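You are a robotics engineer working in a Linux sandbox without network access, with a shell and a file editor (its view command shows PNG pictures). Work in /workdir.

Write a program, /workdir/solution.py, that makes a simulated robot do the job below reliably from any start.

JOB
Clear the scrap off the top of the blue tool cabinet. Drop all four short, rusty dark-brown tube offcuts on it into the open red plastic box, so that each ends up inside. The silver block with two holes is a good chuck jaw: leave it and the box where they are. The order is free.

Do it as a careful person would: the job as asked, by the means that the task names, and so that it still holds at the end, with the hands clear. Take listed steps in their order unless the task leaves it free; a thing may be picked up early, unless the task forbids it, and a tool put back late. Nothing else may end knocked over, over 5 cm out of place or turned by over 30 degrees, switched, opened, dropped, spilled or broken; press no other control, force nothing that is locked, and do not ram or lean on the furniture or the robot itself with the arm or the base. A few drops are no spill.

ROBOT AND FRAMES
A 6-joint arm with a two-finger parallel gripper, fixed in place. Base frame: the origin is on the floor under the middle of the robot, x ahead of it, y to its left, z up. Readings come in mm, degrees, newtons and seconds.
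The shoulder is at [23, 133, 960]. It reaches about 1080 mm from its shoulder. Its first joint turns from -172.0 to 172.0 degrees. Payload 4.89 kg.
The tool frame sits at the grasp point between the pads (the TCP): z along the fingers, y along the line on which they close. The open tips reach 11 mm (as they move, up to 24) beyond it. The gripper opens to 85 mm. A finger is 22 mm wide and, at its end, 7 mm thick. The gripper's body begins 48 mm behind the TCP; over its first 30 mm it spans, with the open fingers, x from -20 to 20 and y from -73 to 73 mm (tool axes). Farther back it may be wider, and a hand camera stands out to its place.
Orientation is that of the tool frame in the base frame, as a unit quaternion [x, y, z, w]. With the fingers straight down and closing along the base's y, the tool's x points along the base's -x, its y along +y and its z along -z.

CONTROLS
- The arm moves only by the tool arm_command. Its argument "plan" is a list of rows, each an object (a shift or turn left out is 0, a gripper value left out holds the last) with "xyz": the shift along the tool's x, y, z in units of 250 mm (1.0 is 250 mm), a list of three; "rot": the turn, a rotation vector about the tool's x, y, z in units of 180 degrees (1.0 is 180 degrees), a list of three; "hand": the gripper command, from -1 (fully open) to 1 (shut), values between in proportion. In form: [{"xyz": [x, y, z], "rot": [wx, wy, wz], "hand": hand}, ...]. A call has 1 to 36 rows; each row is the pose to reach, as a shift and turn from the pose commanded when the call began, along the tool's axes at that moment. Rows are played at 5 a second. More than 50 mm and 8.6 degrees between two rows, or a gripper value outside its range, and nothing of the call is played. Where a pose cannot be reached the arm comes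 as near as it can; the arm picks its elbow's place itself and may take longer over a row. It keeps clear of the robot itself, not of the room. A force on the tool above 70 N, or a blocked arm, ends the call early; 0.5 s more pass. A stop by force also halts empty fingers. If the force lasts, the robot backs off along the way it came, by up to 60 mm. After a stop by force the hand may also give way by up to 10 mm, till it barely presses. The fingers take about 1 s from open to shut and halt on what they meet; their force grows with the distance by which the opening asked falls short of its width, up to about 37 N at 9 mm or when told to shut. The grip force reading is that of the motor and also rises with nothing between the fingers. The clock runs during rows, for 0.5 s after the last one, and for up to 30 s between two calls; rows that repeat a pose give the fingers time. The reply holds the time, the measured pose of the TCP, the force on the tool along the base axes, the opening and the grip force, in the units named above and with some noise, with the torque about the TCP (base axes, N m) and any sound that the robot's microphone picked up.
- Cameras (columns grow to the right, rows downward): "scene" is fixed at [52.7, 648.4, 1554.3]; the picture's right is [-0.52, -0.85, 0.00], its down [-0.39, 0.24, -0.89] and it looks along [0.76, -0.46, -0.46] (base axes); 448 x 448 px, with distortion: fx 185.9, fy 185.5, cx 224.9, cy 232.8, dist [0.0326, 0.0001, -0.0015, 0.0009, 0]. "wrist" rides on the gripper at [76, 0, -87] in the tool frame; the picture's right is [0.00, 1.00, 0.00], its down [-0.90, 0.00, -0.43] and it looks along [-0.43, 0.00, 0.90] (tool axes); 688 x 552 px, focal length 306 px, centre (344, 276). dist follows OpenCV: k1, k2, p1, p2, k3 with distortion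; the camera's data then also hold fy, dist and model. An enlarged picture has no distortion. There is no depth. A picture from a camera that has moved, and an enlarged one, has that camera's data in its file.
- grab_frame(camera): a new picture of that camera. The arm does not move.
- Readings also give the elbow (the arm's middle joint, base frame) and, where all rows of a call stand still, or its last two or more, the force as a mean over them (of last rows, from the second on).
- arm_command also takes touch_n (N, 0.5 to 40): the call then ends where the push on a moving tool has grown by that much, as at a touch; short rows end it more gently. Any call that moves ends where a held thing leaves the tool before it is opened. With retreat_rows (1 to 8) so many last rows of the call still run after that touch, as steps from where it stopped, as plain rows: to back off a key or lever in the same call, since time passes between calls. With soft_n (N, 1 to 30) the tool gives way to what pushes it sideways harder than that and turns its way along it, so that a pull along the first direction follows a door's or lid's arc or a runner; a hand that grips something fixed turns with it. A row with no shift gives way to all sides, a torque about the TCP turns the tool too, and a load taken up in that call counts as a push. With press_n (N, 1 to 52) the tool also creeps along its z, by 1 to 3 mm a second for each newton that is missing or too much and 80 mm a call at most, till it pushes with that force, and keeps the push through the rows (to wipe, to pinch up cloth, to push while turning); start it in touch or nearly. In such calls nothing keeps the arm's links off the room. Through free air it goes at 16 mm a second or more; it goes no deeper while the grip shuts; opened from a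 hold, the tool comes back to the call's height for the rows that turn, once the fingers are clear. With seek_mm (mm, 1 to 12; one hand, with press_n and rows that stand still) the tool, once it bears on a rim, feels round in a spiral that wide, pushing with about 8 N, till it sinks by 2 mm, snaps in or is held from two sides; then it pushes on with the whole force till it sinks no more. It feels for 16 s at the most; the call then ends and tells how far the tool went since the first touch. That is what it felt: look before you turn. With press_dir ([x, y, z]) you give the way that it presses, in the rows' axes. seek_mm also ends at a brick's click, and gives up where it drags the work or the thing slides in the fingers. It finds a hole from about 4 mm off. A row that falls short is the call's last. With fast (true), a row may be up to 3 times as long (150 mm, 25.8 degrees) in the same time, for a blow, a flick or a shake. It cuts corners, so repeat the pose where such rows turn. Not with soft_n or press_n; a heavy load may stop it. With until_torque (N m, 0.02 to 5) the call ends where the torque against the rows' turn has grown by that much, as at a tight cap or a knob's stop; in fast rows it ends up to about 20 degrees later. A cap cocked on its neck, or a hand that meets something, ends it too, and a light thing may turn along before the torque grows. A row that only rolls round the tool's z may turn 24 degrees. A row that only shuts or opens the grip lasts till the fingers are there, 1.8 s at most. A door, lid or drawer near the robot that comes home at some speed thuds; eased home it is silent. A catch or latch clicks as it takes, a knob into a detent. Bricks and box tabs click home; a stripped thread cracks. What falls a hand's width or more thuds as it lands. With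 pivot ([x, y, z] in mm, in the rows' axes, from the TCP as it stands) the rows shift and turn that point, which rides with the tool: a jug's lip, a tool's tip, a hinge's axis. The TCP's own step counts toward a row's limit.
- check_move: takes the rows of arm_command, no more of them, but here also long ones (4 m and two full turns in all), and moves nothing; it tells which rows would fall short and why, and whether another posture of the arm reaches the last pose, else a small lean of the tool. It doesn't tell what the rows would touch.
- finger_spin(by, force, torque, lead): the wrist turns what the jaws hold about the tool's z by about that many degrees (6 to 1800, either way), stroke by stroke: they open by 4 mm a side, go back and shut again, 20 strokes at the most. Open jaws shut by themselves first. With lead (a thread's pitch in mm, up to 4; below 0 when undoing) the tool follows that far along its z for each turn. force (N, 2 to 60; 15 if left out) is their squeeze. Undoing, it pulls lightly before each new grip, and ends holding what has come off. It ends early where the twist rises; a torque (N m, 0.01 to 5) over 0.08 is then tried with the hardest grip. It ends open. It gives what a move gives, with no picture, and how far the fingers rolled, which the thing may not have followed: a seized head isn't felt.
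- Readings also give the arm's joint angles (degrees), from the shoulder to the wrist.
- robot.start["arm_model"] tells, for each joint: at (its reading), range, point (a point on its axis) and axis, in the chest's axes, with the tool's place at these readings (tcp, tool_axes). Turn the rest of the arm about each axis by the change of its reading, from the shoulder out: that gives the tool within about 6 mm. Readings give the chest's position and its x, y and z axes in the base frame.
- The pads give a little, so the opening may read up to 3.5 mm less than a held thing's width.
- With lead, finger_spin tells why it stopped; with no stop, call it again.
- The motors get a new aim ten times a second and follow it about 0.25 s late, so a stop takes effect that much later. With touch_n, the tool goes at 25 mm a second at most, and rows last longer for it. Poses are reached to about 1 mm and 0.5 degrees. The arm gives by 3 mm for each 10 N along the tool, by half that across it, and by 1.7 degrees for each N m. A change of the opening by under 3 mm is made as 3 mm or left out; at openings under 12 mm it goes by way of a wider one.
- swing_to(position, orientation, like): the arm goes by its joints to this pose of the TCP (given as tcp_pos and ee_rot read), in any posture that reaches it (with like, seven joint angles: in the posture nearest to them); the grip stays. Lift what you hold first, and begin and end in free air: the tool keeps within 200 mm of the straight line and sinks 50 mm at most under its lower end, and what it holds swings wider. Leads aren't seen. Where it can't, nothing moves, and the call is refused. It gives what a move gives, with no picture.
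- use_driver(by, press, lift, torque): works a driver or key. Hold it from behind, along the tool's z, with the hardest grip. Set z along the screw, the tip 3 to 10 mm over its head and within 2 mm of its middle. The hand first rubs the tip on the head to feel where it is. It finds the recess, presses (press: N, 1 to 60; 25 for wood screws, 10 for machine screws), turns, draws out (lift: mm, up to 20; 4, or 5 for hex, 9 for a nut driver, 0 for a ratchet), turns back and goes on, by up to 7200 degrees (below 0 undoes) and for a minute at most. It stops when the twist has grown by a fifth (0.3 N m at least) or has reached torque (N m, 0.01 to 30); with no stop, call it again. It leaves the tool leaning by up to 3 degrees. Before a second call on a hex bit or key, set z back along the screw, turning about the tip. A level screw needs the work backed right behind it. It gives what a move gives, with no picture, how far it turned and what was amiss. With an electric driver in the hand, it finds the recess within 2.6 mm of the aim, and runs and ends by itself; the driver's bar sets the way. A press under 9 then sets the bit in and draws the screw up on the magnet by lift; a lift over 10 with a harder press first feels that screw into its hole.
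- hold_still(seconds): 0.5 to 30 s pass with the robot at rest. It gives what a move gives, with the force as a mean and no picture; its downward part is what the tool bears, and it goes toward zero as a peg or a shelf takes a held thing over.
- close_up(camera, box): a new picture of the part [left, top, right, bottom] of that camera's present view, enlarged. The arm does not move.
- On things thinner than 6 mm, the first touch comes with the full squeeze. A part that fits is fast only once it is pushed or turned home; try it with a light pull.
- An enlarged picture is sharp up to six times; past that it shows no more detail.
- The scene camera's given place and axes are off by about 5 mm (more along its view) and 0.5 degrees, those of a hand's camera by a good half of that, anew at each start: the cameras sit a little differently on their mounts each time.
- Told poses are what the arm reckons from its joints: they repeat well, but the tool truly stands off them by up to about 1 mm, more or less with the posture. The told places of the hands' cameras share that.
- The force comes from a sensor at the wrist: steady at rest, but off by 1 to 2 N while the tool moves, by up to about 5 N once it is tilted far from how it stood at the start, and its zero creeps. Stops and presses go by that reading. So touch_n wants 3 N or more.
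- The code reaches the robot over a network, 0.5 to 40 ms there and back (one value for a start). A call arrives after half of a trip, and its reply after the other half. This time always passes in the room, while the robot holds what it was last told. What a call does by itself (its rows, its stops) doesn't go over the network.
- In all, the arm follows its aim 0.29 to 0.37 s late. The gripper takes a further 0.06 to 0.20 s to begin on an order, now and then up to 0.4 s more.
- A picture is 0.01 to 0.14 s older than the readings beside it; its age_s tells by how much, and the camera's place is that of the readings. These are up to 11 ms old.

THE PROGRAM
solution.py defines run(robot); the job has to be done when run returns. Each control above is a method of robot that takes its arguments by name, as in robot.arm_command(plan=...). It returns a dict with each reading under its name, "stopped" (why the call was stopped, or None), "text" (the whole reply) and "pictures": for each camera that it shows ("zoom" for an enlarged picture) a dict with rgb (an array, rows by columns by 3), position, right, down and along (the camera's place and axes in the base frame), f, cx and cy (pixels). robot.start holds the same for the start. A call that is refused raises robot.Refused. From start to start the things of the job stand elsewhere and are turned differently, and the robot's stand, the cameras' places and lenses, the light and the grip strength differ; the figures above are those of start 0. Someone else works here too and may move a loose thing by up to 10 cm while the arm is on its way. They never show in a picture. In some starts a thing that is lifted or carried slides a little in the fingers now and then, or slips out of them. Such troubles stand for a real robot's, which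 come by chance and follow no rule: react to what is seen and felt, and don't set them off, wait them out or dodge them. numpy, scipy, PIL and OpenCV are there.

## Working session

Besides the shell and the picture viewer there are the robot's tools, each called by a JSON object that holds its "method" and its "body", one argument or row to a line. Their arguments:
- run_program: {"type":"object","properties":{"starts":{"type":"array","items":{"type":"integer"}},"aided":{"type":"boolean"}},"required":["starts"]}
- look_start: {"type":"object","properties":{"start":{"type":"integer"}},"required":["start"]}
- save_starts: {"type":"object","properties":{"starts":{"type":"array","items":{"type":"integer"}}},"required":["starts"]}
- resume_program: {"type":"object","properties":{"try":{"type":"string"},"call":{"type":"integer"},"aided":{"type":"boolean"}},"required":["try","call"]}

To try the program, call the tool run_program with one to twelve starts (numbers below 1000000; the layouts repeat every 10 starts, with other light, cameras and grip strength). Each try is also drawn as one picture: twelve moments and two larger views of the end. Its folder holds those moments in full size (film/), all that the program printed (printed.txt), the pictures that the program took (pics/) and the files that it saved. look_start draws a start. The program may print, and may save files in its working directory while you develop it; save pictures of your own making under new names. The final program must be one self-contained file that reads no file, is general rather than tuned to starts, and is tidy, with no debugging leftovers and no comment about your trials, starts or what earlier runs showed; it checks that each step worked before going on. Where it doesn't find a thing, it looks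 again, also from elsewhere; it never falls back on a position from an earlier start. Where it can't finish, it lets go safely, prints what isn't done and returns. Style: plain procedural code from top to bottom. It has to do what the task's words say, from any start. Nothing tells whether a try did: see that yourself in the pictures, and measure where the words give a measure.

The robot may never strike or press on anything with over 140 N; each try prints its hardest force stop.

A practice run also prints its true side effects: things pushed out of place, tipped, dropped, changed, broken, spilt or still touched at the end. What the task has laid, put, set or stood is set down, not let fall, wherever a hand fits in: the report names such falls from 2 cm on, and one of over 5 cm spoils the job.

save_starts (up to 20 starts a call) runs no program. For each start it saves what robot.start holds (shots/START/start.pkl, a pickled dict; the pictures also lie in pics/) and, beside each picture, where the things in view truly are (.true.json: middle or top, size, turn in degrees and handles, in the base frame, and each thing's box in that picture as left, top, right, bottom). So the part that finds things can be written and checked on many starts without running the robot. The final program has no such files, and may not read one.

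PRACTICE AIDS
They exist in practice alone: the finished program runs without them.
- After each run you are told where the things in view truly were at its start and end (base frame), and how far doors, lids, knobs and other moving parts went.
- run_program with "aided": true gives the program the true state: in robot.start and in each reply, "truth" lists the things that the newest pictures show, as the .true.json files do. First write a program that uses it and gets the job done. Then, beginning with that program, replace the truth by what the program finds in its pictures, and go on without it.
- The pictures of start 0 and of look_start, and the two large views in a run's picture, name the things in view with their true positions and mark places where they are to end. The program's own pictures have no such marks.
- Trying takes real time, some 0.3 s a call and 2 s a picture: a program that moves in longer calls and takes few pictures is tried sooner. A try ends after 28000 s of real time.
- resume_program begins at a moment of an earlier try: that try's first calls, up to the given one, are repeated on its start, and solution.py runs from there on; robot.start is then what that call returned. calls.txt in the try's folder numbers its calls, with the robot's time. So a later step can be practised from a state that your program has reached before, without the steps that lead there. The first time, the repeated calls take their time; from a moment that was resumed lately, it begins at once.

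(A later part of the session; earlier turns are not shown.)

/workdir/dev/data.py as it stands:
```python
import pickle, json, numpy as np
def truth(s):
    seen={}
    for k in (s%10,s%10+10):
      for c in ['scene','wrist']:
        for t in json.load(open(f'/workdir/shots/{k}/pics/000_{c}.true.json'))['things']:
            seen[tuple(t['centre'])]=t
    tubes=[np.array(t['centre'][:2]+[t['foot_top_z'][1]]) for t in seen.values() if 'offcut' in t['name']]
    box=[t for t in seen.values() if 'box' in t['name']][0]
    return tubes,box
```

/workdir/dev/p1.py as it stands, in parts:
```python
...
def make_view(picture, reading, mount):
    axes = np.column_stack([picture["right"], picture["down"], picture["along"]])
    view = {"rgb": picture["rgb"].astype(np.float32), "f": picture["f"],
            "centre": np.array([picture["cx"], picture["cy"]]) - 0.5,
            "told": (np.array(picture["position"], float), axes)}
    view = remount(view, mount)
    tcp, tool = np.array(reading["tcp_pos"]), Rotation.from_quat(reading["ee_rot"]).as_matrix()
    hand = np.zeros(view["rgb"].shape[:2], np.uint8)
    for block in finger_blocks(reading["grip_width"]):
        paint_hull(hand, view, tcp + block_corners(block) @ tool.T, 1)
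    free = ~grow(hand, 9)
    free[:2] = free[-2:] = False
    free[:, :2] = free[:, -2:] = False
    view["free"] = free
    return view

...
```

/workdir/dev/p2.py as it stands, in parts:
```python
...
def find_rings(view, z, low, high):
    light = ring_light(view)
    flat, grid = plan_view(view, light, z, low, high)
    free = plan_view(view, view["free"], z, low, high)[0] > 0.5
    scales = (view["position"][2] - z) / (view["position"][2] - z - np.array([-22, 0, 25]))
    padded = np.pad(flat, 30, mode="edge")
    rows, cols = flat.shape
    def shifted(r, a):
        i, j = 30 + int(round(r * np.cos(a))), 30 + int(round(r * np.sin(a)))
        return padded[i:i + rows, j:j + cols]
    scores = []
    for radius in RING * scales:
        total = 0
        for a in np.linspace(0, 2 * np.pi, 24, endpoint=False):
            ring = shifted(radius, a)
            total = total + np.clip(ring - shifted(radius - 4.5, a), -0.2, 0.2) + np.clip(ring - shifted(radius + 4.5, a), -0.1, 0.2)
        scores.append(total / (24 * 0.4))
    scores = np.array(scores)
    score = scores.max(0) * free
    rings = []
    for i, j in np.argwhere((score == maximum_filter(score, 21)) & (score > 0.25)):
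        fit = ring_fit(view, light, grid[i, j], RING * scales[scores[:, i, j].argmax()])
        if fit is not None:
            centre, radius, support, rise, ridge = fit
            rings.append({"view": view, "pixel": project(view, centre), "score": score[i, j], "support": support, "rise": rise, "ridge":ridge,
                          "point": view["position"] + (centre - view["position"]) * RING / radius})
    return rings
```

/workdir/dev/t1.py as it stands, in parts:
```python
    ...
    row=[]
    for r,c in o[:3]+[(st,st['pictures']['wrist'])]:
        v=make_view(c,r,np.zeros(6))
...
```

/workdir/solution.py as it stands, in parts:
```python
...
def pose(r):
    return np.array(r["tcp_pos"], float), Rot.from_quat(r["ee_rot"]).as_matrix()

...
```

```bash
cd /workdir/dev; cat > a_base.py <<'EOF'
"""Clear four rusty tube offcuts off a tool cabinet into the red box that stands on it.

The hand camera surveys the cabinet top. Each offcut is then gripped in a pose that keeps the
hand and arm clear of everything else, lowered into the box and let go on its floor.
Lengths are in mm and angles in degrees, in the base frame. A pose is (position, axes).
"""
import itertools

import cv2
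import numpy as np
from scipy.ndimage import map_coordinates
from scipy.optimize import least_squares
from scipy.spatial.transform import Rotation

OFFCUTS = 4
TUBE_RADIUS = 15.0
RING_RADIUS = 13.7            # middle of the bright sawn face
TUBE_LENGTHS = (35.0, 110.0)  # shortest and longest thing that is taken for an offcut
NOMINAL_TOP = 960.0           # the nominal heights only seed the fits
NOMINAL_BOX_HEIGHT = 170.0
NOMINAL_JAW_HEIGHT = 40.0
BOX_FLOOR = 4.0

UP = np.array([0.0, 0.0, 1.0])
FINGERS_DOWN = np.diag([-1.0, 1.0, -1.0])
FULL_OPENING = 85.0
TOUCH_N = 6.0
GOOD_GAP, LEAST_GAP = 13.0, 4.0
MOST_ATTEMPTS = 20


# ---------------------------------------------------------------- geometry

def unit(vector):
    return np.asarray(vector, float) / np.linalg.norm(vector)


def turn(axis, degrees):
    return Rotation.from_euler(axis, degrees, degrees=True).as_matrix()


def heading(vector):
    return np.degrees(np.arctan2(vector[1], vector[0]))


def make_block(x, y, yaw, half_x, half_y, top):
    """An upright cuboid: the cabinet, the box or the jaw."""
    return {"centre": np.array([x, y]), "yaw": yaw, "half": np.array([half_x, half_y]), "top": top}


def block_values(block):
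    return np.array([*block["centre"], block["yaw"], *block["half"], block["top"]])


def block_around(points, top):
    (x, y), (size_x, size_y), yaw = cv2.minAreaRect(np.float32(points[:, :2]))
    return make_block(x, y, yaw, size_x / 2, size_y / 2, top)


def in_block_frame(block, points):
    return (np.asarray(points)[..., :2] - block["centre"]) @ turn("z", block["yaw"])[:2, :2]


def from_block_frame(block, local, z):
    flat = block["centre"] + np.asarray(local) @ turn("z", block["yaw"])[:2, :2].T
    return np.concatenate([flat, np.full(flat.shape[:-1] + (1,), z)], -1)


def block_corners(block, bottom):
    local = block["half"] * [[1, 1], [-1, 1], [-1, -1], [1, -1]]
    return np.vstack([from_block_frame(block, local, z) for z in (block["top"], bottom)])


def block_grid(block, z, step, inset):
    ranges = [np.linspace(inset - h, h - inset, max(2, int(2 * (h - inset) / step) + 1)) for h in block["half"]]
    return from_block_frame(block, list(itertools.product(*ranges)), z)


def combine(a, b):
    """Signed distance to the intersection of two shapes whose distances are at right angles."""
    return np.hypot(np.maximum(a, 0), np.maximum(b, 0)) + np.minimum(np.maximum(a, b), 0)


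def footprint_distance(block, points):
    beyond = np.abs(in_block_frame(block, points)) - block["half"]
    return combine(beyond[..., 0], beyond[..., 1])


def make_tube(centre, axis, length):
    return {"centre": np.asarray(centre, float), "axis": unit(axis), "length": float(length)}


def stands(tube):
    return abs(tube["axis"][2]) > 0.9


def tube_top(tube):
    return tube["centre"] + tube["axis"] * tube["length"] / 2


def tube_distance(tube, points):
    offset = points - tube["centre"]
    along = offset @ tube["axis"]
    across = np.linalg.norm(offset - along[..., None] * tube["axis"], axis=-1)
    return combine(across - TUBE_RADIUS, np.abs(along) - tube["length"] / 2)


def circle(normal, count):
    first = unit(np.cross(normal, [1.0, 0.0, 0.0] if abs(normal[2]) > 0.7 else UP))
    angles = np.linspace(0, 2 * np.pi, count, endpoint=False)[:, None]
    return np.cos(angles) * first + np.sin(angles) * np.cross(normal, first)


def tube_points(tube, slices=7):
    middles = tube["centre"] + np.outer(np.linspace(-0.5, 0.5, slices) * tube["length"], tube["axis"])
    return (middles[:, None] + TUBE_RADIUS * circle(tube["axis"], 16)).reshape(-1, 3)


# ---------------------------------------------------------------- the hand and the arm

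def fingertip(opening):
    """How far the tips reach beyond the TCP; they swing on 57 mm links."""
    return np.sqrt(57.0 ** 2 - (opening / 2 - 6) ** 2) - 33.0


def finger_cuboids(opening):
    """Fingers, their linkage and the palm as (x0, x1, y0, y1, z0, z1) in the tool frame."""
    y, tip = opening / 2, fingertip(opening)
    finger = [(-11, 11, y, y + 7, tip - 38, tip),
              (-8, 8, y + 7, y + 14, tip - 38, tip - 6),
              (-15, 15, y, y + 20, tip - 46, tip - 38),
              (-18, 18, y, y + 33, tip - 62, tip - 45),
              (-20, 20, 6, max(y + 33, 63), -64, min(tip - 62, -44)),
              (-20, 20, 6, max(y + 30, 69), -95, -64)]
    mirrored = [(x0, x1, -y1, -y0, z0, z1) for x0, x1, y0, y1, z0, z1 in finger]
    return finger + mirrored + [(-20, 20, -42, 42, -103, -48)]


def hand_points(opening):
    """Points on the surface of the whole hand, camera included, in the tool frame."""
    housing, bracket, camera = (-55, -36, -18, 18, -122, -84), (36, 70, -6, 6, -128, -103), (62, 98, -14, 14, -117, -83)
    parts = []
    for cuboid in finger_cuboids(opening) + [housing, bracket, camera]:
        low, high = np.array(cuboid[0::2], float), np.array(cuboid[1::2], float)
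        grid = np.array(list(itertools.product(*[np.linspace(a, b, int((b - a) / 9) + 2) for a, b in zip(low, high)])))
        parts.append(grid[(np.isclose(grid, low) | np.isclose(grid, high)).any(1)])
    parts += [38.5 * circle(UP, 24) + [0, 0, z] for z in range(-102, -200, -8)]
    return np.vstack(parts)


def arm_geometry(start):
    model = start["arm_model"]
    point, axis = np.array(model["point"]), np.array(model["axis"])
    elbow = point[3] - point[1]
    tool_z = np.array(model["tool_axes"])[:, 2]
    to_tcp = np.array(model["tcp"]) - point[5]
    return {"base": np.array(start["chest position"]) + point[0],
            "upper": np.linalg.norm(np.cross(elbow, axis[1])),
            "fore": np.linalg.norm(np.cross(point[4] - point[3], axis[1])),
            "side": (point[5] - point[0]) @ axis[1],
            "wrist": np.linalg.norm(np.cross(to_tcp, tool_z)),
            "hand": to_tcp @ tool_z}


def posture(arm, pose):
    """The elbow-up posture for a pose: spare reach, first and last joint, and balls that cover the links."""
    position, axes = pose
    wrist = position - arm["hand"] * axes[:, 2]
    offset = wrist - arm["base"]
    pan = heading(offset) - np.degrees(np.arcsin(min(1.0, arm["side"] / np.hypot(*offset[:2]))))
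    outward, sideways = turn("z", pan)[:, 0], turn("z", pan)[:, 1]
    link = unit(np.cross(axes[:, 2], sideways))
    knee = wrist - arm["wrist"] * link
    forearm_end = knee - arm["side"] * sideways
    span = np.linalg.norm(forearm_end - arm["base"])
    chord = (forearm_end - arm["base"]) / span
    foot = min(arm["upper"], (arm["upper"] ** 2 - arm["fore"] ** 2 + span ** 2) / (2 * span))
    elbow = arm["base"] + foot * chord + np.sqrt(arm["upper"] ** 2 - foot ** 2) * np.cross(chord, sideways)
    roll = np.degrees(np.arctan2(np.cross(axes[:, 0], link) @ axes[:, 2], -link @ axes[:, 0]))
    links = [(wrist + 60 * axes[:, 2], wrist - 30 * axes[:, 2], 46, 4), (wrist, knee - 25 * link, 46, 5),
             (knee, forearm_end - 25 * sideways, 48, 6), (forearm_end, elbow, 50, 12),
             (elbow + arm["side"] * sideways, arm["base"] + arm["side"] * sideways, 65, 10)]
    return {"spare": arm["upper"] + arm["fore"] - span, "pan": pan, "roll": roll,
            "balls": np.vstack([np.linspace(a, b, count) for a, b, _, count in links]),
            "radii": np.concatenate([np.full(count, radius) for _, _, radius, count in links])}


def within_reach(stance):
    return stance["spare"] > 7 and abs(stance["roll"]) < 165


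def lean_and_yaw(arm, pose):
    """An orientation as a lean from the vertical and a yaw that is unwound like the last joint."""
    normal = np.cross(-UP, pose[1][:, 2])
    lean = normal / max(np.linalg.norm(normal), 1e-9) * np.arccos(np.clip(-pose[1][2, 2], -1, 1))
    yaw = heading(Rotation.from_rotvec(-lean).apply(pose[1][:, 1])) - 90
    stance = posture(arm, pose)
    return np.array([*lean, yaw + 360 * np.round((stance["pan"] - stance["roll"] - yaw) / 360)])


def poses_between(arm, start, goal, step_mm, step_degrees):
    first, last = lean_and_yaw(arm, start), lean_and_yaw(arm, goal)
    degrees = np.hypot(np.degrees(np.linalg.norm(last[:3] - first[:3])), last[3] - first[3])
    count = int(max(1, np.ceil(np.linalg.norm(goal[0] - start[0]) / step_mm), np.ceil(degrees / step_degrees)))
    poses = []
    for share in np.arange(1, count + 1) / count:
        angles = first + share * (last - first)
        axes = Rotation.from_rotvec(angles[:3]).as_matrix() @ turn("z", angles[3]) @ FINGERS_DOWN
        poses.append((start[0] + share * (goal[0] - start[0]), axes))
    return poses


def present_pose(job):
    reading = job["reading"]
    return np.array(reading["tcp_pos"], float), Rotation.from_quat(reading["ee_rot"]).as_matrix()


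def grip_command(opening):
    return float(np.clip(1 - 2 * opening / FULL_OPENING, -1, 1))


def move(job, waypoints, opening=None, touch=False, step_mm=40.0):
    """Go through the waypoints; with touch, slowly and ending at any contact. True if it arrived."""
    poses = [present_pose(job)]
    for waypoint in waypoints:
        poses += poses_between(job["arm"], poses[-1], waypoint, step_mm, 7.5)
    poses = poses[1:] + poses[-1:]
    for first in range(0, len(poses), 36):
        position, axes = present_pose(job)
        rows = [{"xyz": (axes.T @ (p - position) / 250).tolist(),
                 "rot": (Rotation.from_matrix(axes.T @ a).as_rotvec() / np.pi).tolist()}
                for p, a in poses[first:first + 36]]
        if opening is not None:
            rows[0]["hand"] = grip_command(opening)
        options = {"touch_n": TOUCH_N} if touch else {}
        job["reading"] = job["robot"].arm_command(plan=rows, **options)
        if job["reading"]["stopped"] or np.linalg.norm(present_pose(job)[0] - poses[first:first + 36][-1][0]) > 8:
            return False
    return True


def set_grip(job, opening):
    job["reading"] = job["robot"].arm_command(plan=[{"hand": grip_command(opening)}] * 3)


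def holds_something(job):
    return job["reading"]["grip_width"] > 15 and job["reading"]["grasp_force"] > 8


EOF
cat > b_see.py <<'EOF'
# ---------------------------------------------------------------- pictures

def project(view, points):
    local = (np.asarray(points, float) - view["position"]) @ view["axes"]
    return view["centre"] + view["f"] * local[..., :2] / np.maximum(local[..., 2:], 1.0)


def rays(view, pixels):
    flat = (np.asarray(pixels, float) - view["centre"]) / view["f"]
    directions = flat @ view["axes"][:, :2].T + view["axes"][:, 2]
    return directions / np.linalg.norm(directions, axis=-1, keepdims=True)


def on_level(view, pixels, z):
    directions = rays(view, pixels)
    return view["position"] + directions * (z - view["position"][2]) / np.minimum(directions[..., 2:], -0.05)


def sample(image, pixels, order=0):
    return map_coordinates(image, [pixels[..., 1], pixels[..., 0]], order=order)


def pixels_of(mask):
    return np.argwhere(mask)[:, ::-1]


def grow(mask, pixels):
    kernel = cv2.getStructuringElement(cv2.MORPH_ELLIPSE, (2 * pixels + 1, 2 * pixels + 1))
    return cv2.dilate(mask.astype(np.uint8), kernel) > 0


def patches(mask, least_area):
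    """The connected parts of a mask, largest first."""
    _, labels, stats, _ = cv2.connectedComponentsWithStats(mask.astype(np.uint8), connectivity=4)
    areas = stats[1:, cv2.CC_STAT_AREA]
    return [labels == k + 1 for k in np.argsort(-areas) if areas[k] >= least_area]


def silhouette(view, points):
    mask = np.zeros(view["rgb"].shape[:2], np.uint8)
    corners = np.clip(project(view, points) * 8, -8e4, 8e4).round().astype(np.int32)
    return cv2.fillConvexPoly(mask, cv2.convexHull(corners), 1, shift=3) > 0


def remount(view, mount):
    """The view with the camera's small mounting error (shift, turn) taken into account."""
    position, axes = view["told"]
    return dict(view, position=position + axes @ mount[:3],
                axes=axes @ Rotation.from_rotvec(mount[3:], degrees=True).as_matrix())


def look(job):
    """A picture from the hand camera, with masks of what the fingers leave free and of its colours."""
    picture = job["robot"].grab_frame(camera="wrist")["pictures"]["wrist"]
    axes = np.column_stack([picture["right"], picture["down"], picture["along"]])
    view = remount({"rgb": cv2.GaussianBlur(picture["rgb"].astype(np.float32), (0, 0), 0.7), "f": picture["f"],
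                    "centre": np.array([picture["cx"], picture["cy"]]) - 0.5,
                    "told": (np.array(picture["position"], float), axes)}, job["mount"])
    position, tool = present_pose(job)
    hand = np.zeros(view["rgb"].shape[:2], bool)
    for x0, x1, y0, y1, z0, z1 in finger_cuboids(job["reading"]["grip_width"]):
        hand |= silhouette(view, position + np.array(list(itertools.product((x0, x1), (y0, y1), (z0, z1)))) @ tool.T)
    free = np.pad(~grow(hand, 9)[2:-2, 2:-2], 2)
    r, g, b = cv2.split(view["rgb"])
    red = (r > 1.5 * np.maximum(g, b)) & (r > 45) & (g < 1.25 * b + 12)
    blue = (b > 1.5 * r + 10) & (b > 1.12 * g) & (b > 60)
    dark = (view["rgb"].max(2) < 100) & ~red & ~blue
    return dict(view, free=free, red=red & free, blue=blue & free, dark=dark & free)


def in_sight(job, view, points):
    """Which points lie in the free part of the picture and are not hidden by a wall of the box."""
    box = job["box"]
    shares = np.clip((box["top"] - points[:, 2]) / (view["position"][2] - points[:, 2]), 0, 1)
    steps = points + (np.linspace(0, 1, 8)[:, None] * shares)[..., None] * (view["position"] - points)
    inside = footprint_distance(box, steps) < 0
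    return (inside == inside[0]).all(0) & sample(view["free"], project(view, points))


# ---------------------------------------------------------------- the cabinet, the box and the jaw

def thin_out(points, count=250):
    return points[::len(points) // count + 1]


def box_outline(view):
    """Pixels on the outline of the red box."""
    found = patches(view["red"], 2500)
    if not found:
        return np.zeros((0, 2))
    hull = cv2.fillConvexPoly(np.zeros(found[0].shape, np.uint8), cv2.convexHull(pixels_of(found[0])), 1) > 0
    return thin_out(pixels_of(found[0] & grow(~hull, 1) & ~grow(~view["free"], 3)))


def outline_errors(box, bottom, view, pixels):
    """How many pixels each outline pixel lies outside the box's silhouette."""
    corners = block_corners(box, bottom) - view["position"]
    edges = np.array([(k + level, (k + 1) % 4 + level) for k in range(4) for level in (0, 4)]
                     + [(k, k + 4) for k in range(4)])
    normals = np.cross(corners[edges[:, 0]], corners[edges[:, 1]])
    normals = np.vstack([normals, -normals])
    normals /= np.linalg.norm(normals, axis=1, keepdims=True)
    sides = normals[(normals @ corners.T).max(1) < 1e-3]
    if not len(sides):
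        return np.full(len(pixels), 50.0)
    return view["f"] * (rays(view, pixels) @ sides.T).max(1) + 0.3


def fit_block(seed, errors, spread):
    """Fit a block robustly; spread says how far each of its values may be expected to be off."""
    values = block_values(seed)

    def residuals(change):
        return np.concatenate([errors(make_block(*(values + change))), change / spread])

    change = np.zeros(6)
    for loss, scale in (("soft_l1", 2.0), ("cauchy", 1.0)):
        change = least_squares(residuals, change, loss=loss, f_scale=scale, x_scale=spread, max_nfev=60).x
    return make_block(*(values + change))


def fit_box(job, seed, views, resize):
    outlines = [(view, box_outline(view)) for view in views]

    def errors(box):
        return np.concatenate([outline_errors(box, job["cabinet"]["top"], view, pixels) for view, pixels in outlines])

    if resize:
        return fit_block(seed, errors, np.array([50, 50, 20, 30, 30, 5]))
    moved = fit_block(seed, errors, np.array([50, 50, 20, 0.001, 0.001, 0.001]))
    return dict(seed, centre=moved["centre"], yaw=moved["yaw"])


def box_agrees(job, view):
    pixels = box_outline(view)
    if len(pixels) < 30:
        return in_sight(job, view, block_grid(job["box"], job["box"]["top"], 30, 10)).mean() < 0.15
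    return np.mean(np.abs(outline_errors(job["box"], job["cabinet"]["top"], view, pixels)) > 5) < 0.2


def mat_border(view):
    """Pixels where the black mat meets the cabinet's blue lip."""
    box = patches(view["red"], 2500)
    beside_box = grow(box[0], 6) if box else view["free"]
    mat = np.zeros_like(view["dark"])
    for patch in patches(cv2.morphologyEx(np.uint8(view["dark"]), cv2.MORPH_OPEN, np.ones((5, 5))), 2500):
        if (patch & beside_box).any():
            mat |= patch
    return thin_out(pixels_of(mat & grow(view["blue"], 1)))


def fit_cabinet(views):
    borders = [(view, mat_border(view)) for view in views]
    points = np.vstack([on_level(view, pixels, NOMINAL_TOP) for view, pixels in borders])
    if len(points) < 80:
        return None

    def errors(cabinet):
        return np.concatenate([footprint_distance(cabinet, on_level(view, pixels, cabinet["top"]))
                               for view, pixels in borders])

    return fit_block(block_around(points, NOMINAL_TOP), errors, np.array([50, 50, 20, 30, 30, 5]))


def find_jaw(job, view):
    """The silver block as a bright, grey, oblong patch on the mat, or None."""
    top = job["cabinet"]["top"] + NOMINAL_JAW_HEIGHT
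    low, high = view["rgb"].min(2), view["rgb"].max(2)
    bright = np.uint8((low > 95) & (low > 0.7 * high) & view["free"])
    for patch in patches(cv2.morphologyEx(bright, cv2.MORPH_OPEN, np.ones((5, 5))), 150):
        around = grow(patch, 5) & ~grow(patch, 2)
        if view["free"][around].all() and view["dark"][around].mean() > 0.5:
            jaw = block_around(on_level(view, pixels_of(patch), top), top)
            on_mat = footprint_distance(job["cabinet"], jaw["centre"]) < 0 < footprint_distance(job["box"], jaw["centre"])
            if on_mat and 10 < jaw["half"].min() < 35 and 25 < jaw["half"].max() < 60:
                return jaw
    return None


# ---------------------------------------------------------------- standing offcuts

def fit_ring(view, light, centre, radius):
    """Refine a level ring along spokes. Returns where its centre is, judged by its size, or None."""
    spokes = circle(UP, 36)
    basis = np.column_stack([spokes[:, :2], np.ones(36)])
    for reach in (3.5, 2.5):
        offsets = np.arange(-reach - 4, reach + 4.01, 0.25)
        pixels = project(view, centre + spokes[:, None] * (radius + offsets)[None, :, None])
        profile, seen = sample(light, pixels, 1), sample(view["free"], pixels).all(1)
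        inner, middle, outer = profile[:, :-32], profile[:, 16:-16], profile[:, 32:]
        crest = (2 * middle - inner - outer).argmax(1)
        has_crest = seen & (np.minimum(middle - inner, middle - outer)[np.arange(36), crest] > 0.1)
        if has_crest.sum() < 6 or seen.sum() < 22:
            return None
        slope = (profile[:, 12:-20] - profile[:, 8:-24]).clip(0)
        bore = (slope > 0.6 * slope.max(1, keepdims=True)).argmax(1)
        found = offsets[16:-16][0] + 0.25 * np.where(has_crest, crest, bore + np.median((crest - bore)[has_crest]))
        weight = np.where(has_crest, 1.0, 0.5) * seen
        fit = least_squares(lambda p: weight * (basis @ p - found), np.zeros(3), loss="cauchy", f_scale=0.4)
        centre, radius = centre + [*fit.x[:2], 0], radius + fit.x[2]
    rise = (middle - inner)[seen, middle.shape[1] // 2]
    if np.quantile(rise, 0.25) < 0.28 or np.mean(np.abs(basis @ fit.x - found)[seen] < 1.0) < 0.65:
        return None
    return {"view": view, "pixel": project(view, centre), "trust": 0.25 + 0.75 * has_crest.mean() ** 3,
            "point": view["position"] + (centre - view["position"]) * RING_RADIUS / radius}


def find_rings(job, view):
    """The bright sawn faces on top of standing offcuts."""
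    cabinet, eye = job["cabinet"], view["position"]
    level = cabinet["top"] + 70
    corners = block_corners(cabinet, 0)
    xs, ys = [np.arange(corners[:, k].min() - 60, corners[:, k].max() + 60) for k in (0, 1)]
    grid = np.stack(np.broadcast_arrays(xs[:, None], ys[None, :], level), -1)
    pixels = project(view, grid).astype(np.float32)
    light = np.log(view["rgb"][..., :2].mean(2) + 15)
    plan = np.pad(cv2.remap(light, pixels[..., 0], pixels[..., 1], cv2.INTER_LINEAR), 40, mode="edge")

    def shifted(offset):
        row, column = np.round(40 + offset[:2]).astype(int)
        return plan[row:row + len(xs), column:column + len(ys)]

    smallest, largest = [RING_RADIUS * (eye[2] - level) / max(eye[2] - cabinet["top"] - h, 60) for h in TUBE_LENGTHS]
    radii = np.arange(smallest + 0.4, min(largest, 25) + 0.5, 1.0)
    scores = np.array([np.mean([np.tanh(4 * (shifted(r * s) - shifted((r - 4.5) * s)))
                                + np.tanh(4 * (shifted(r * s) - shifted((r + 4.5) * s)).clip(0))
                                for s in circle(UP, 20)], 0) for r in radii])
    score = scores.max(0) * sample(view["free"], pixels)
    rings = []
    for _ in range(25):
        row, column = np.unravel_index(score.argmax(), score.shape)
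        if score[row, column] < 0.7:
            break
        score[max(row - 12, 0):row + 13, max(column - 12, 0):column + 13] = 0
        ring = fit_ring(view, light, grid[row, column], radii[scores[:, row, column].argmax()])
        if (ring and TUBE_LENGTHS[0] < ring["point"][2] - cabinet["top"] < TUBE_LENGTHS[1] + 10
                and footprint_distance(cabinet, ring["point"]) < 5):
            rings.append(ring)
    return rings


def ring_errors(ring, point, mount):
    """How far a point is off a ring's line of sight, and off its distance, in expected errors."""
    view = remount(ring["view"], mount)
    direction = rays(view, ring["pixel"])
    offset = point - view["position"]
    distance = np.linalg.norm(ring["point"] - ring["view"]["position"])
    sideways = (offset - (offset @ direction) * direction) / (0.3 + distance / 1000)
    return ring["trust"] * np.array([*sideways, (offset @ direction - distance) / (0.012 * distance)])


def locate(rings, mount):
    return least_squares(lambda point: np.concatenate([ring_errors(ring, point, mount) for ring in rings]),
                         rings[-1]["point"], loss="soft_l1").x


def group_rings(rings):
    """Gather the rings of several views that belong to one offcut."""
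    groups = []
    for ring in sorted(rings, key=lambda ring: -ring["trust"]):
        for group in groups:
            if np.linalg.norm((ring["point"] - group[0]["point"]) * [1, 1, 0.6]) < 22:
                group.append(ring)
                break
        else:
            groups.append([ring])
    return groups


def calibrate(rings):
    """The camera's mounting error that makes the sightings of each ring agree best."""
    groups = [group for group in group_rings(rings) if len(group) > 1]

    def residuals(values):
        mount, points = values[:6], values[6:].reshape(-1, 3)
        return np.concatenate([mount / [3, 3, 4, 0.3, 0.3, 0.3]]
                              + [ring_errors(ring, point, mount) for group, point in zip(groups, points) for ring in group])

    seed = np.concatenate([np.zeros(6)] + [group[0]["point"] for group in groups])
    return least_squares(residuals, seed, loss="soft_l1", f_scale=1.5).x[:6]


def standing_tube(job, rings):
    top = locate(rings, job["mount"])
    length = top[2] - job["cabinet"]["top"]
    return dict(make_tube(top - UP * length / 2, UP, length), rings=rings)


EOF
cat > t3.py <<'EOF'
exec(open('a_base.py').read()+open('b_see.py').read())
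from data import *
import time,sys
np.set_printoptions(precision=1,suppress=True,linewidth=200)
class Fake:
    def grab_frame(self,camera): return {'pictures':{'wrist':self.pic}}
for s in range(10):
    o=pickle.load(open(f'../runs/004_start{s}/out.pkl','rb'))
    tubes,box=truth(s)
    job={'robot':Fake(),'mount':np.zeros(6)}
    t=time.time()
    views=[]
    for r,c in o:
        job['reading']=r; job['robot'].pic=c; views.append(look(job))
    job['cabinet']=fit_cabinet(views[:1]); c1=block_values(job['cabinet'])
    z=NOMINAL_TOP+170
    job['box']=fit_box(job,block_around(on_level(views[0],box_outline(views[0]),z),z),views[:1],True); b1=block_values(job['box'])
    job['cabinet']=fit_cabinet(views)
    rings=[g for v in views for g in find_rings(job,v)]
    job['mount']=calibrate(rings)
    views=[remount(v,job['mount']) for v in views]
    job['cabinet']=fit_cabinet(views)
    job['box']=fit_box(job,job['box'],views,True)
    print(s,f'{time.time()-t:.1f}s mount',job['mount'][:3],job['mount'][3:].round(2).tolist(),'cab',c1,block_values(job['cabinet']))
    print('   box',b1,block_values(job['box']),'true',box['centre'][:2],box['yaw'],[bool(box_agrees(job,v)) for v in views])
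    out=''
    for g in group_rings(rings):
        p=locate(g,job['mount']); d=min((p-T for T in tubes),key=np.linalg.norm); out+=f' {len(g)}:{d}'
    print('   tubes',out)
    print('   jaw',[None if j is None else block_values(j)[[0,1,3,4]].round().tolist() for j in (find_jaw(job,v) for v in views)])
EOF
python3 t3.py
```

```text
0 1.4s mount [ 0.7  0.1 -0. ] [0.01, -0.0, -0.06] cab [ 473.1 -138.8   89.9    7.5    3.1 1479.1] [ 756.5 -236.    89.9  411.7  217.1  964.9]
   box [ 686.1 -275.4   24.4  139.3  238.4 1130. ] [ 760.6 -248.6   -0.2  153.4  202.  1123.4] true [760.0, -246.0] 0.0 [True, True, True, True]
   tubes  3:[-0.1 -0.2 -1.1] 3:[-0.4  0.3 -0.3] 3:[-0.1 -0.2 -0.1] 3:[-0.   0.1  0. ]
   jaw [[746.0, 71.0, 17.0, 39.0], None, [749.0, 73.0, 17.0, 39.0], None]
1 1.3s mount [-0.4  0.8  0.6] [-0.11, 0.32, 0.07] cab [ 471.5 -130.7   90.4    0.6    0.3 1478.9] [ 759.6 -201.8    0.1  217.3  428.6  962.9]
   box [ 737.6 -197.7   -0.1  137.4  131.1 1129.9] [ 818.6 -233.     0.   154.3  203.1 1121. ] true [814.0, -230.0] 0.0 [True, True, True, True]
   tubes  3:[ 1.5  0.  -1. ] 3:[ 1.4 -0.7 -0. ] 3:[-2.9 -2.6  4.4] 1:[-10.7  -8.7  13.6]
   jaw [[803.0, 88.0, 38.0, 16.0], None, [803.0, 89.0, 39.0, 16.0], None]
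2 1.3s mount [-0.4 -2.4 -1.4] [0.1, -0.14, 0.06] cab [ 470.2 -130.1    0.1    0.2    0.4 1478.9] [ 662.5 -152.2    0.3  221.1  331.4  962.2]
   box [ 627.1 -304.1    0.6  149.4  190.6 1130. ] [ 627.2 -281.8    0.2  151.3  201.8 1123. ] true [625.0, -280.0] 0.0 [True, True, True, True]
   tubes  3:[ 1.3 -0.1 -2.2] 3:[ 0.6 -0.  -1.5] 3:[ 1.  -0.7 -1.3] 1:[ 0.1  1.  -1. ]
   jaw [[614.0, 38.0, 38.0, 16.0], [614.0, 40.0, 38.0, 16.0], [617.0, 39.0, 16.0, 38.0], None]
3 1.6s mount [1.9 0.7 0.1] [-0.09, 0.08, 0.07] cab [ 474.3 -136.6   90.3    7.5    3.8 1478.2] [ 759.9 -237.6    0.2  218.   416.3  967.1]
   box [ 732.6 -278.     0.3  168.3  190.6 1130. ] [ 760.9 -239.9    0.1  151.2  202.8 1124. ] true [760.0, -241.0] 0.0 [True, True, True, True]
   tubes  3:[0.1 1.7 0.7] 3:[0.5 1.2 1.3] 3:[-1.1  1.   2. ] 1:[-9.   2.2  7.9]
   jaw [[746.0, 78.0, 38.0, 16.0], None, [747.0, 80.0, 39.0, 16.0], None]
4 1.4s mount [ 0.1 -2.6 -1.6] [-0.01, 0.11, 0.16] cab [ 662.  -154.2    0.2  218.3  329.   961.4] [ 661.6 -151.6    0.2  221.2  330.1  961.3]
   box [ 632.9 -279.9    0.1  148.2  198.7 1131.8] [ 633.7 -283.2    0.   151.8  202.  1123.1] true [632.0, -282.0] 180.0 [True, True, True, True]
   tubes  3:[ 0.3  0.8 -2. ] 3:[ 0.8  0.2 -2.2] 3:[ 0.9  0.6 -2.3] 2:[-0.3  0.7 -1.3]
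   jaw [[585.0, 38.0, 39.0, 17.0], [586.0, 41.0, 39.0, 17.0], [587.0, 40.0, 38.0, 16.0], None]
5 1.6s mount [ 0.3 -1.2 -0.8] [0.1, 0.14, -0.12] cab [ 696.9 -207.2   93.1  431.8  222.2 1479.3] [ 708.3 -193.     0.1  217.   419.7  960.6]
   box [ 721.  -256.4   -0.1  164.7  189.3 1130. ] [ 749.1 -233.6    0.1  152.5  201.8 1117.7] true [747.0, -230.0] 0.0 [True, True, True, True]
   tubes  3:[ 0.7  0.6 -3.5] 3:[ 1.5 -0.4 -2.7] 3:[ 0.  -0.6 -3.2] 3:[-1.  -1.3 -2.5]
   jaw [[735.0, 88.0, 38.0, 16.0], None, [735.0, 89.0, 39.0, 16.0], None]
6 1.7s mount [-1.6 -1.2 -0.5] [0.09, 0.03, -0.09] cab [ 470.3 -148.4   90.    18.3    1.2 1479. ] [ 708.8 -227.2    0.1  217.7  405.9  964. ]
   box [ 728.9 -201.8    0.   168.   130.9 1129.8] [ 755.1 -243.1    0.4  152.5  200.9 1121.9] true [753.0, -241.0] -180.0 [True, True, True, True]
   tubes  2:[ 1.2  2.1 -3. ] 3:[ 1.   2.  -1.2] 3:[ 0.3  2.  -1.1] 2:[-1.5 -0.1  2.5]
   jaw [[725.0, 40.0, 38.0, 16.0], None, [727.0, 41.0, 39.0, 16.0], None]
7 1.4s mount [-0.6 -0.7 -1.8] [-0.04, 0.0, 0.0] cab [ 470.8 -129.2   89.9    0.     0.  1479.1] [ 758.7 -296.7   90.   425.6  216.7  960.8]
   box [ 861.8 -259.8   89.9  131.8  252.4 1130. ] [ 823.5 -324.6   89.8  195.4  147.2 1132.2] true [826.0, -330.0] 0.0 [True, True, True, True]
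   tubes  3:[ 1.9  0.4 -6.1] 3:[ 1.2  1.4 -4.5] 3:[ 1.   1.5 -4.3] 2:[ 0.3  2.1 -3.4] 1:[  66.3 -246.8  -14.4]
   jaw [None, None, [815.0, -8.0, 39.0, 16.0], None]
8 1.4s mount [-1.2 -1.1 -0.4] [0.07, -0.07, -0.19] cab [ 470.  -130.8   90.     0.4    0.2 1478.8] [ 709.2 -246.6    0.   219.7  375.3  961.6]
   box [ 494.6 -239.5    2.5    1.8   93.5 1129.8] [ 706.2 -294.7   92.5  150.8  202.2 1123.7] true [705.0, -293.0] -87.0 [True, True, True, True]
   tubes  3:[ 0.3  0.3 -2.9] 3:[ 0.4  0.4 -2.7] 3:[ 0.3 -0.1 -3.1] 1:[-1.3 -0.   0.3]
   jaw [[732.0, -11.0, 39.0, 17.0], [732.0, -9.0, 17.0, 39.0], [734.0, -10.0, 17.0, 39.0], None]
9 1.4s mount [-1.9  3.5  2.3] [-0.02, 0.2, -0.17] cab [ 470.8 -169.6   90.6   40.5    0.6 1478.8] [ 707.7 -225.1    0.1  218.8  404.4  966. ]
   box [ 684.1 -245.5   27.7  135.9  202.7 1129.9] [ 649.6 -256.2    3.2  150.5  201.  1130.7] true [650.0, -256.0] -177.0 [True, True, True, True]
   tubes  3:[-1.9  1.   5.7] 3:[-1.6  0.2  6. ] 3:[-0.8  0.   6.6] 1:[-2.6  0.3  5.9]
   jaw [[699.0, 74.0, 40.0, 17.0], [698.0, 75.0, 39.0, 17.0], [698.0, 74.0, 16.0, 39.0], None]
```

```bash
cd /workdir/dev; cat > t4.py <<'EOF'
exec(open('a_base.py').read()+open('b_see.py').read())
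import pickle
class Fake:
    def grab_frame(self,camera): return {'pictures':{'wrist':self.pic}}
ims=[]
for s in (0,1,5,7,8,9,13,18):
    st=pickle.load(open(f'../shots/{s}/start.pkl','rb'))
    job={'robot':Fake(),'mount':np.zeros(6),'reading':st}; job['robot'].pic=st['pictures']['wrist']
    v=look(job); p,R=present_pose(job)
    im=cv2.resize(st['pictures']['wrist']['rgb'],None,fx=3,fy=3,interpolation=cv2.INTER_CUBIC)
    w=st['grip_width']; t=fingertip(w)
    for sg in (1,-1):
        q=np.array([[11,sg*w/2,t],[11,sg*(w/2+7),t],[11,sg*(w/2+7),t-38],[11,sg*w/2,t-38]])
        uv=(project(v,p+q@R.T)+0.5)*3
        cv2.polylines(im,[uv.round().astype(np.int32)],True,(255,0,0),1)
    ims.append(np.hstack([im[930:1330,450:780],im[930:1330,1290:1620]]))
cv2.imwrite('../pics/t4.png',np.vstack([np.hstack(ims[i:i+2]) for i in (0,2,4,6)])[:,:,::-1])
EOF
python3 t4.py
```

```text
(no output)
```

View /workdir/pics/t4.png

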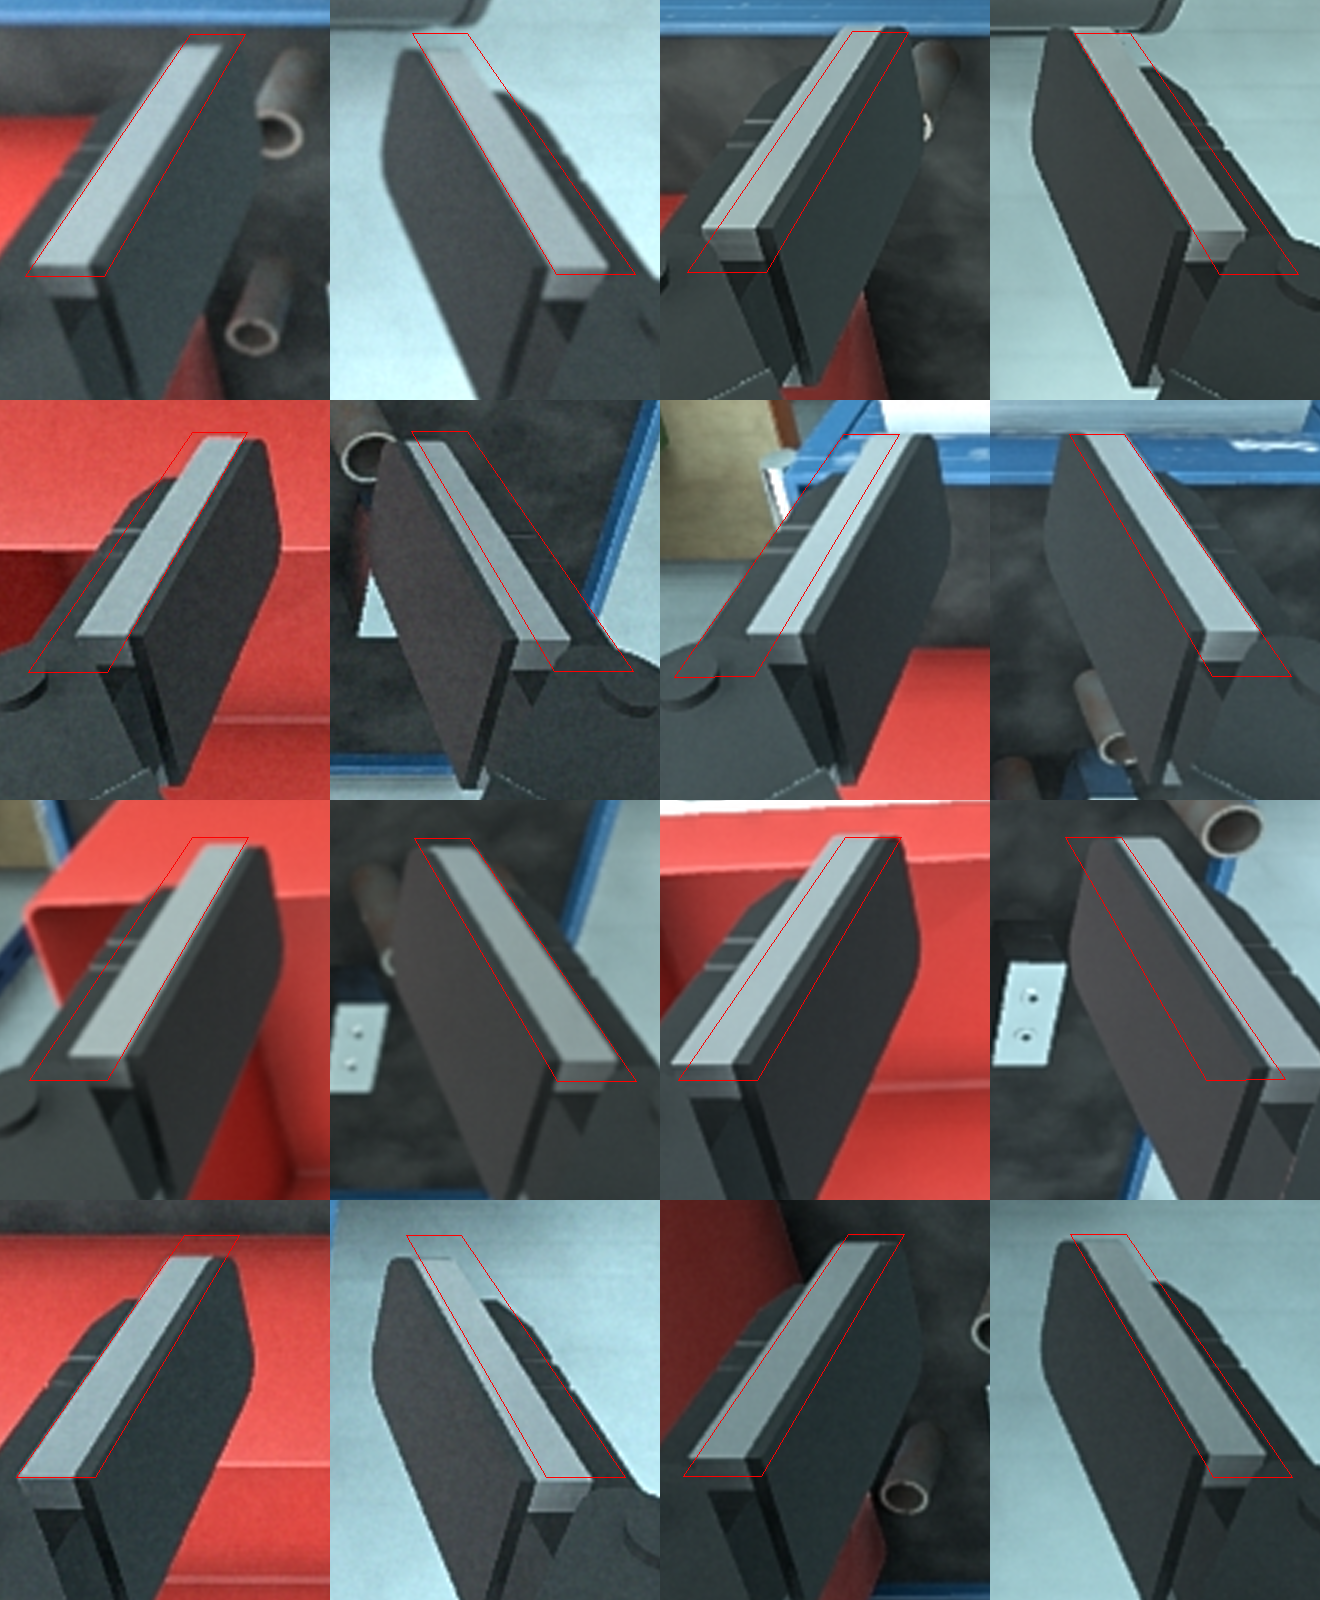

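```bash
cd /workdir/dev; python3 - <<'EOF'
s=open('b_see.py').read()
# half-contrast outline
s=s.replace('''    found = patches(view["red"], 2500)
    if not found:
        return np.zeros((0, 2))
    hull = cv2.fillConvexPoly(np.zeros(found[0].shape, np.uint8), cv2.convexHull(pixels_of(found[0])), 1) > 0
    return thin_out(pixels_of(found[0] & grow(~hull, 1) & ~grow(~view["free"], 3)))
''','''    found = patches(view["red"], 2500)
    if not found:
        return np.zeros((0, 2))
    redness = view["rgb"][..., 0] - view["rgb"][..., 1:].mean(2)
    window = np.ones((7, 7))
    red = grow(found[0], 2) & (redness > (cv2.dilate(redness, window) + cv2.erode(redness, window).clip(None, 0)) / 2)
    hull = cv2.fillConvexPoly(np.zeros(red.shape, np.uint8), cv2.convexHull(pixels_of(red)), 1) > 0
    return thin_out(pixels_of(red & grow(~hull, 1) & ~grow(~view["free"], 4)))
''')
s=s.replace('''def calibrate(rings):
    """The camera's mounting error that makes the sightings of each ring agree best."""
    groups = [group for group in group_rings(rings) if len(group) > 1]

    def residuals(values):
        mount, points = values[:6], values[6:].reshape(-1, 3)
        return np.concatenate([mount / [3, 3, 4, 0.3, 0.3, 0.3]]
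''','''def sight_pads(job, view):
    """The light flanks of the two open finger pads: the view, their middles and where these appear in it."""
    position, tool = present_pose(job)
    opening = job["reading"]["grip_width"]
    light = np.log(view["rgb"].min(2) + 15)

    def flank(across, along):
        local = [(11, side * (opening / 2 + y), fingertip(opening) - z) for side in (1, -1) for y in across for z in along]
        return position + np.array(local) @ tool.T

    lengthwise = np.linspace(9, 36, 8)
    steps = [(flank([2.2], lengthwise), flank([0.6], lengthwise)), (flank([6.0], lengthwise), flank([7.6], lengthwise)),
             (flank([3, 4, 5], [36.5]), flank([3, 4, 5], [38.5]))]
    shift = np.zeros(3)
    for reach, count in ((12, 25), (1, 9)):
        shifts = shift + np.array(list(itertools.product(np.linspace(-reach, reach, count), repeat=3)))
        moved = (shifts @ view["axes"].T)[:, None]
        contrast = sum(np.tanh(sample(light, project(view, on - moved), 1) - sample(light, project(view, off - moved), 1)).mean(1)
                       for on, off in steps)
        shift = shifts[contrast.argmax()]
    middles = flank([4], [10, 36])
    return view, middles, project(view, middles - view["axes"] @ shift)


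def calibrate(pads, rings):
    """The camera's mounting error that best explains the pads and the sightings of each ring."""
    pad_view, pad_points, pad_pixels = pads
    groups = [group for group in group_rings(rings) if len(group) > 1]

    def residuals(values):
        mount, points = values[:6], values[6:].reshape(-1, 3)
        return np.concatenate([mount / [3, 3, 4, 0.3, 0.3, 0.3],
                               (project(remount(pad_view, mount), pad_points) - pad_pixels).ravel() / 1.5]
''')
s=s.replace('''    points = np.vstack([on_level(view, pixels, NOMINAL_TOP) for view, pixels in borders])
    if len(points) < 80:
        return None

    def errors(cabinet):
        return np.concatenate([footprint_distance(cabinet, on_level(view, pixels, cabinet["top"]))
                               for view, pixels in borders])

    return fit_block(block_around(points, NOMINAL_TOP), errors, np.array([50, 50, 20, 30, 30, 5]))
''','''    points = np.vstack([on_level(view, pixels, NOMINAL_TOP) for view, pixels in borders])
    if len(points) < 80:
        return None

    def errors(cabinet):
        return np.concatenate([footprint_distance(cabinet, on_level(view, pixels, cabinet["top"]))
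                               * view["f"] / (view["position"][2] - cabinet["top"]) for view, pixels in borders])

    return fit_block(block_around(points, NOMINAL_TOP), errors, np.array([50, 50, 20, 30, 30, 5 if len(views) > 2 else 0.001]))
''')
open('b_see.py','w').write(s)
EOF
cat > t5.py <<'EOF'
exec(open('a_base.py').read()+open('b_see.py').read())
from data import *
np.set_printoptions(precision=1,suppress=True,linewidth=200)
class Fake:
    def grab_frame(self,camera): return {'pictures':{'wrist':self.pic}}
D=[];ims=[]
for s in range(10):
    st=pickle.load(open(f'../shots/{s}/start.pkl','rb'))
    job={'robot':Fake(),'mount':np.zeros(6),'reading':st}; job['robot'].pic=st['pictures']['wrist']
    pads=sight_pads(job,look(job))
    o=pickle.load(open(f'../runs/004_start{s}/out.pkl','rb'))
    tubes,box=truth(s); views=[]
    for r,c in o:
        job['reading']=r; job['robot'].pic=c; views.append(look(job))
    job['cabinet']=make_block(730,-150,0,300,420,960)
    rings=[g for v in views for g in find_rings(job,v)]
    pr=[(g,min(tubes,key=lambda T:np.linalg.norm(T-g['point']))) for g in rings]
    pr=[(g,T) for g,T in pr if np.linalg.norm(T-g['point'])<25]
    f=least_squares(lambda m:np.concatenate([m/[3,3,4,.3,.3,.3]]+[ring_errors(g,T,m) for g,T in pr]),np.zeros(6),loss='soft_l1')
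    m=f.x
    fs=least_squares(lambda t:(project(remount(pads[0],np.r_[t,m[3:]]),pads[1])-pads[2]).ravel(),np.zeros(3)).x
    m2=calibrate(pads,rings)
    dist=np.array([ring_errors(g,T,m)[3] for g,T in pr if g['trust']>.9])
    print(s,'true',m[:3],m[3:].round(2).tolist(),'pads-true',fs-m[:3],'BA-true',(m2-m)[:3],(m2-m)[3:].round(2).tolist(),'range bias',dist.mean().round(2),dist.std().round(2)); D.append(fs-m[:3])
    print('     ',[(len(g),min((locate(g,m2)-T for T in tubes),key=np.linalg.norm)) for g in group_rings(rings)])
    if s in (0,1,3,5,7,9):
        im=views[0]['rgb'].astype(np.uint8).copy()
        for u,v in mat_border(views[0]): cv2.circle(im,(int(u),int(v)),2,(255,255,0),-1)
        for u,v in box_outline(views[0]): cv2.circle(im,(int(u),int(v)),2,(0,255,0),-1)
        ims.append(im[:420])
print(np.mean(D,0),np.std(D,0))
cv2.imwrite('../pics/t5.png',np.vstack([np.hstack(ims[i:i+2]) for i in (0,2,4)])[:,:,::-1])
EOF
python3 t5.py | sed 's/array//g'
```

```text
0 true [ 0.4 -0.1 -0.3] [-0.09, 0.04, -0.15] pads-true [ 0.4 -0.3 -0.9] BA-true [ 0.7 -0.2 -0.8] [0.03, -0.12, 0.09] range bias -0.2 0.35
      [(3, ([-0.3, -0.5, -0.3])), (3, ([-0.7,  0.1, -0.1])), (3, ([-0.4, -0.3,  0.5])), (3, ([-0.4,  0.1,  0.6])), (1, ([-117.5, -521. ,   44.4]))]
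1 true [ 0.3  1.3 -1.6] [0.03, 0.21, 0.14] pads-true [ 1.   0.8 -1.4] BA-true [ 1.2  0.6 -1.2] [-0.14, -0.15, -0.17] range bias 0.8 0.09
      [(3, ([ 0.8, -0.2,  1.7])), (3, ([ 0.6, -0.7,  2.5])), (3, ([-2.9, -2.3,  6.3])), (1, ([-15. , -11.6,  21.8]))]
2 true [-0.  -1.3 -4. ] [0.21, -0.2, 0.1] pads-true [ 0.2  0.4 -1.1] BA-true [ 0.3  0.2 -1. ] [-0.1, -0.07, -0.06] range bias 0.11 0.25
      [(3, ([ 0.5, -0.3,  1.3])), (3, ([-0.1, -0.4,  1.9])), (3, ([ 0.4, -0.7,  1.8])), (1, ([-0.5,  0.4,  1.9]))]
3 true [ 1.9 -0.3 -1.5] [-0.2, -0.1, -0.04] pads-true [ 0.   1.8 -1.1] BA-true [-0.3  1.9 -1.1] [0.07, 0.18, 0.08] range bias 0.44 0.34
      [(3, ([-0.4,  1.4,  3.3])), (3, ([-0. ,  0.8,  4.1])), (3, ([-1.5,  0.7,  4.7])), (1, ([-8. ,  2.1,  9. ])), (1, ([  -9.4, -588.6,   -6.2]))]
4 true [-0.  -1.7 -4.4] [0.02, 0.05, 0.19] pads-true [ 0.7  1.  -0.4] BA-true [ 0.8  1.  -0.5] [0.05, -0.04, -0.1] range bias 0.51 0.29
      [(3, ([-0.3,  0.5,  1.4])), (3, ([0.3, 0. , 1.3])), (3, ([0.3, 0.4, 1.5])), (2, ([-1. ,  0.5,  2. ]))]
5 true [ 0.1 -0.1 -5.3] [0.01, 0.13, -0.22] pads-true [ 0.3 -0.2 -2.4] BA-true [ 0.5 -0.2 -2.2] [-0.09, -0.12, 0.04] range bias 0.52 0.24
      [(3, ([-0.5, -0.3,  2.4])), (3, ([ 0.2, -1.1,  3. ])), (3, ([-2. , -2. ,  3.8])), (3, ([-1.2, -1.4,  3.1]))]
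6 true [-1.8 -1.  -3.7] [0.09, -0.13, -0.24] pads-true [ 0.6  0.4 -0.1] BA-true [0.5 0.4 0. ] [-0.06, 0.07, 0.15] range bias 0.54 0.49
      [(2, ([0.4, 1.8, 0.1])), (3, ([0.2, 1.7, 1.7])), (3, ([-0.4,  1.6,  1.9])), (2, ([-1.9, -0.4,  5.1]))]
7 true [-1.1  0.6 -7. ] [-0.03, -0.07, -0.0] pads-true [-0.8  0.   0.8] BA-true [-1.2 -0.   0.9] [-0.07, 0.23, 0.05] range bias 0.54 0.59
      [(3, ([ 1. ,  0.7, -1. ])), (3, ([0.5, 0.9, 0.4])), (3, ([0.2, 1.2, 0.6])), (2, ([-0.3,  1.7,  0.9]))]
8 true [-1.7 -0.4 -2.9] [0.01, -0.04, -0.24] pads-true [ 0.7  0.7 -0.4] BA-true [ 1.   0.9 -0.4] [0.16, -0.13, 0.1] range bias -0.09 0.26
      [(3, ([-0.5,  0.2,  0.3])), (3, ([-0.3,  0.2,  0.1])), (3, ([-0.8, -0.5,  0. ])), (1, ([-3. , -0.6,  4.6]))]
9 true [-1.3  0.7  6.1] [-0.18, 0.04, -0.29] pads-true [-0.5  1.8 -1. ] BA-true [-0.8  2.1 -1.1] [0.21, 0.21, 0.17] range bias 0.59 0.45
      [(3, ([-1.4,  1.3,  2.9])), (3, ([-1.1,  0.5,  3.3])), (3, ([-0.3,  0.4,  4.2])), (1, ([-1.4,  0.2,  3.8]))]
[ 0.3  0.6 -0.8] [0.5 0.7 0.8]
```

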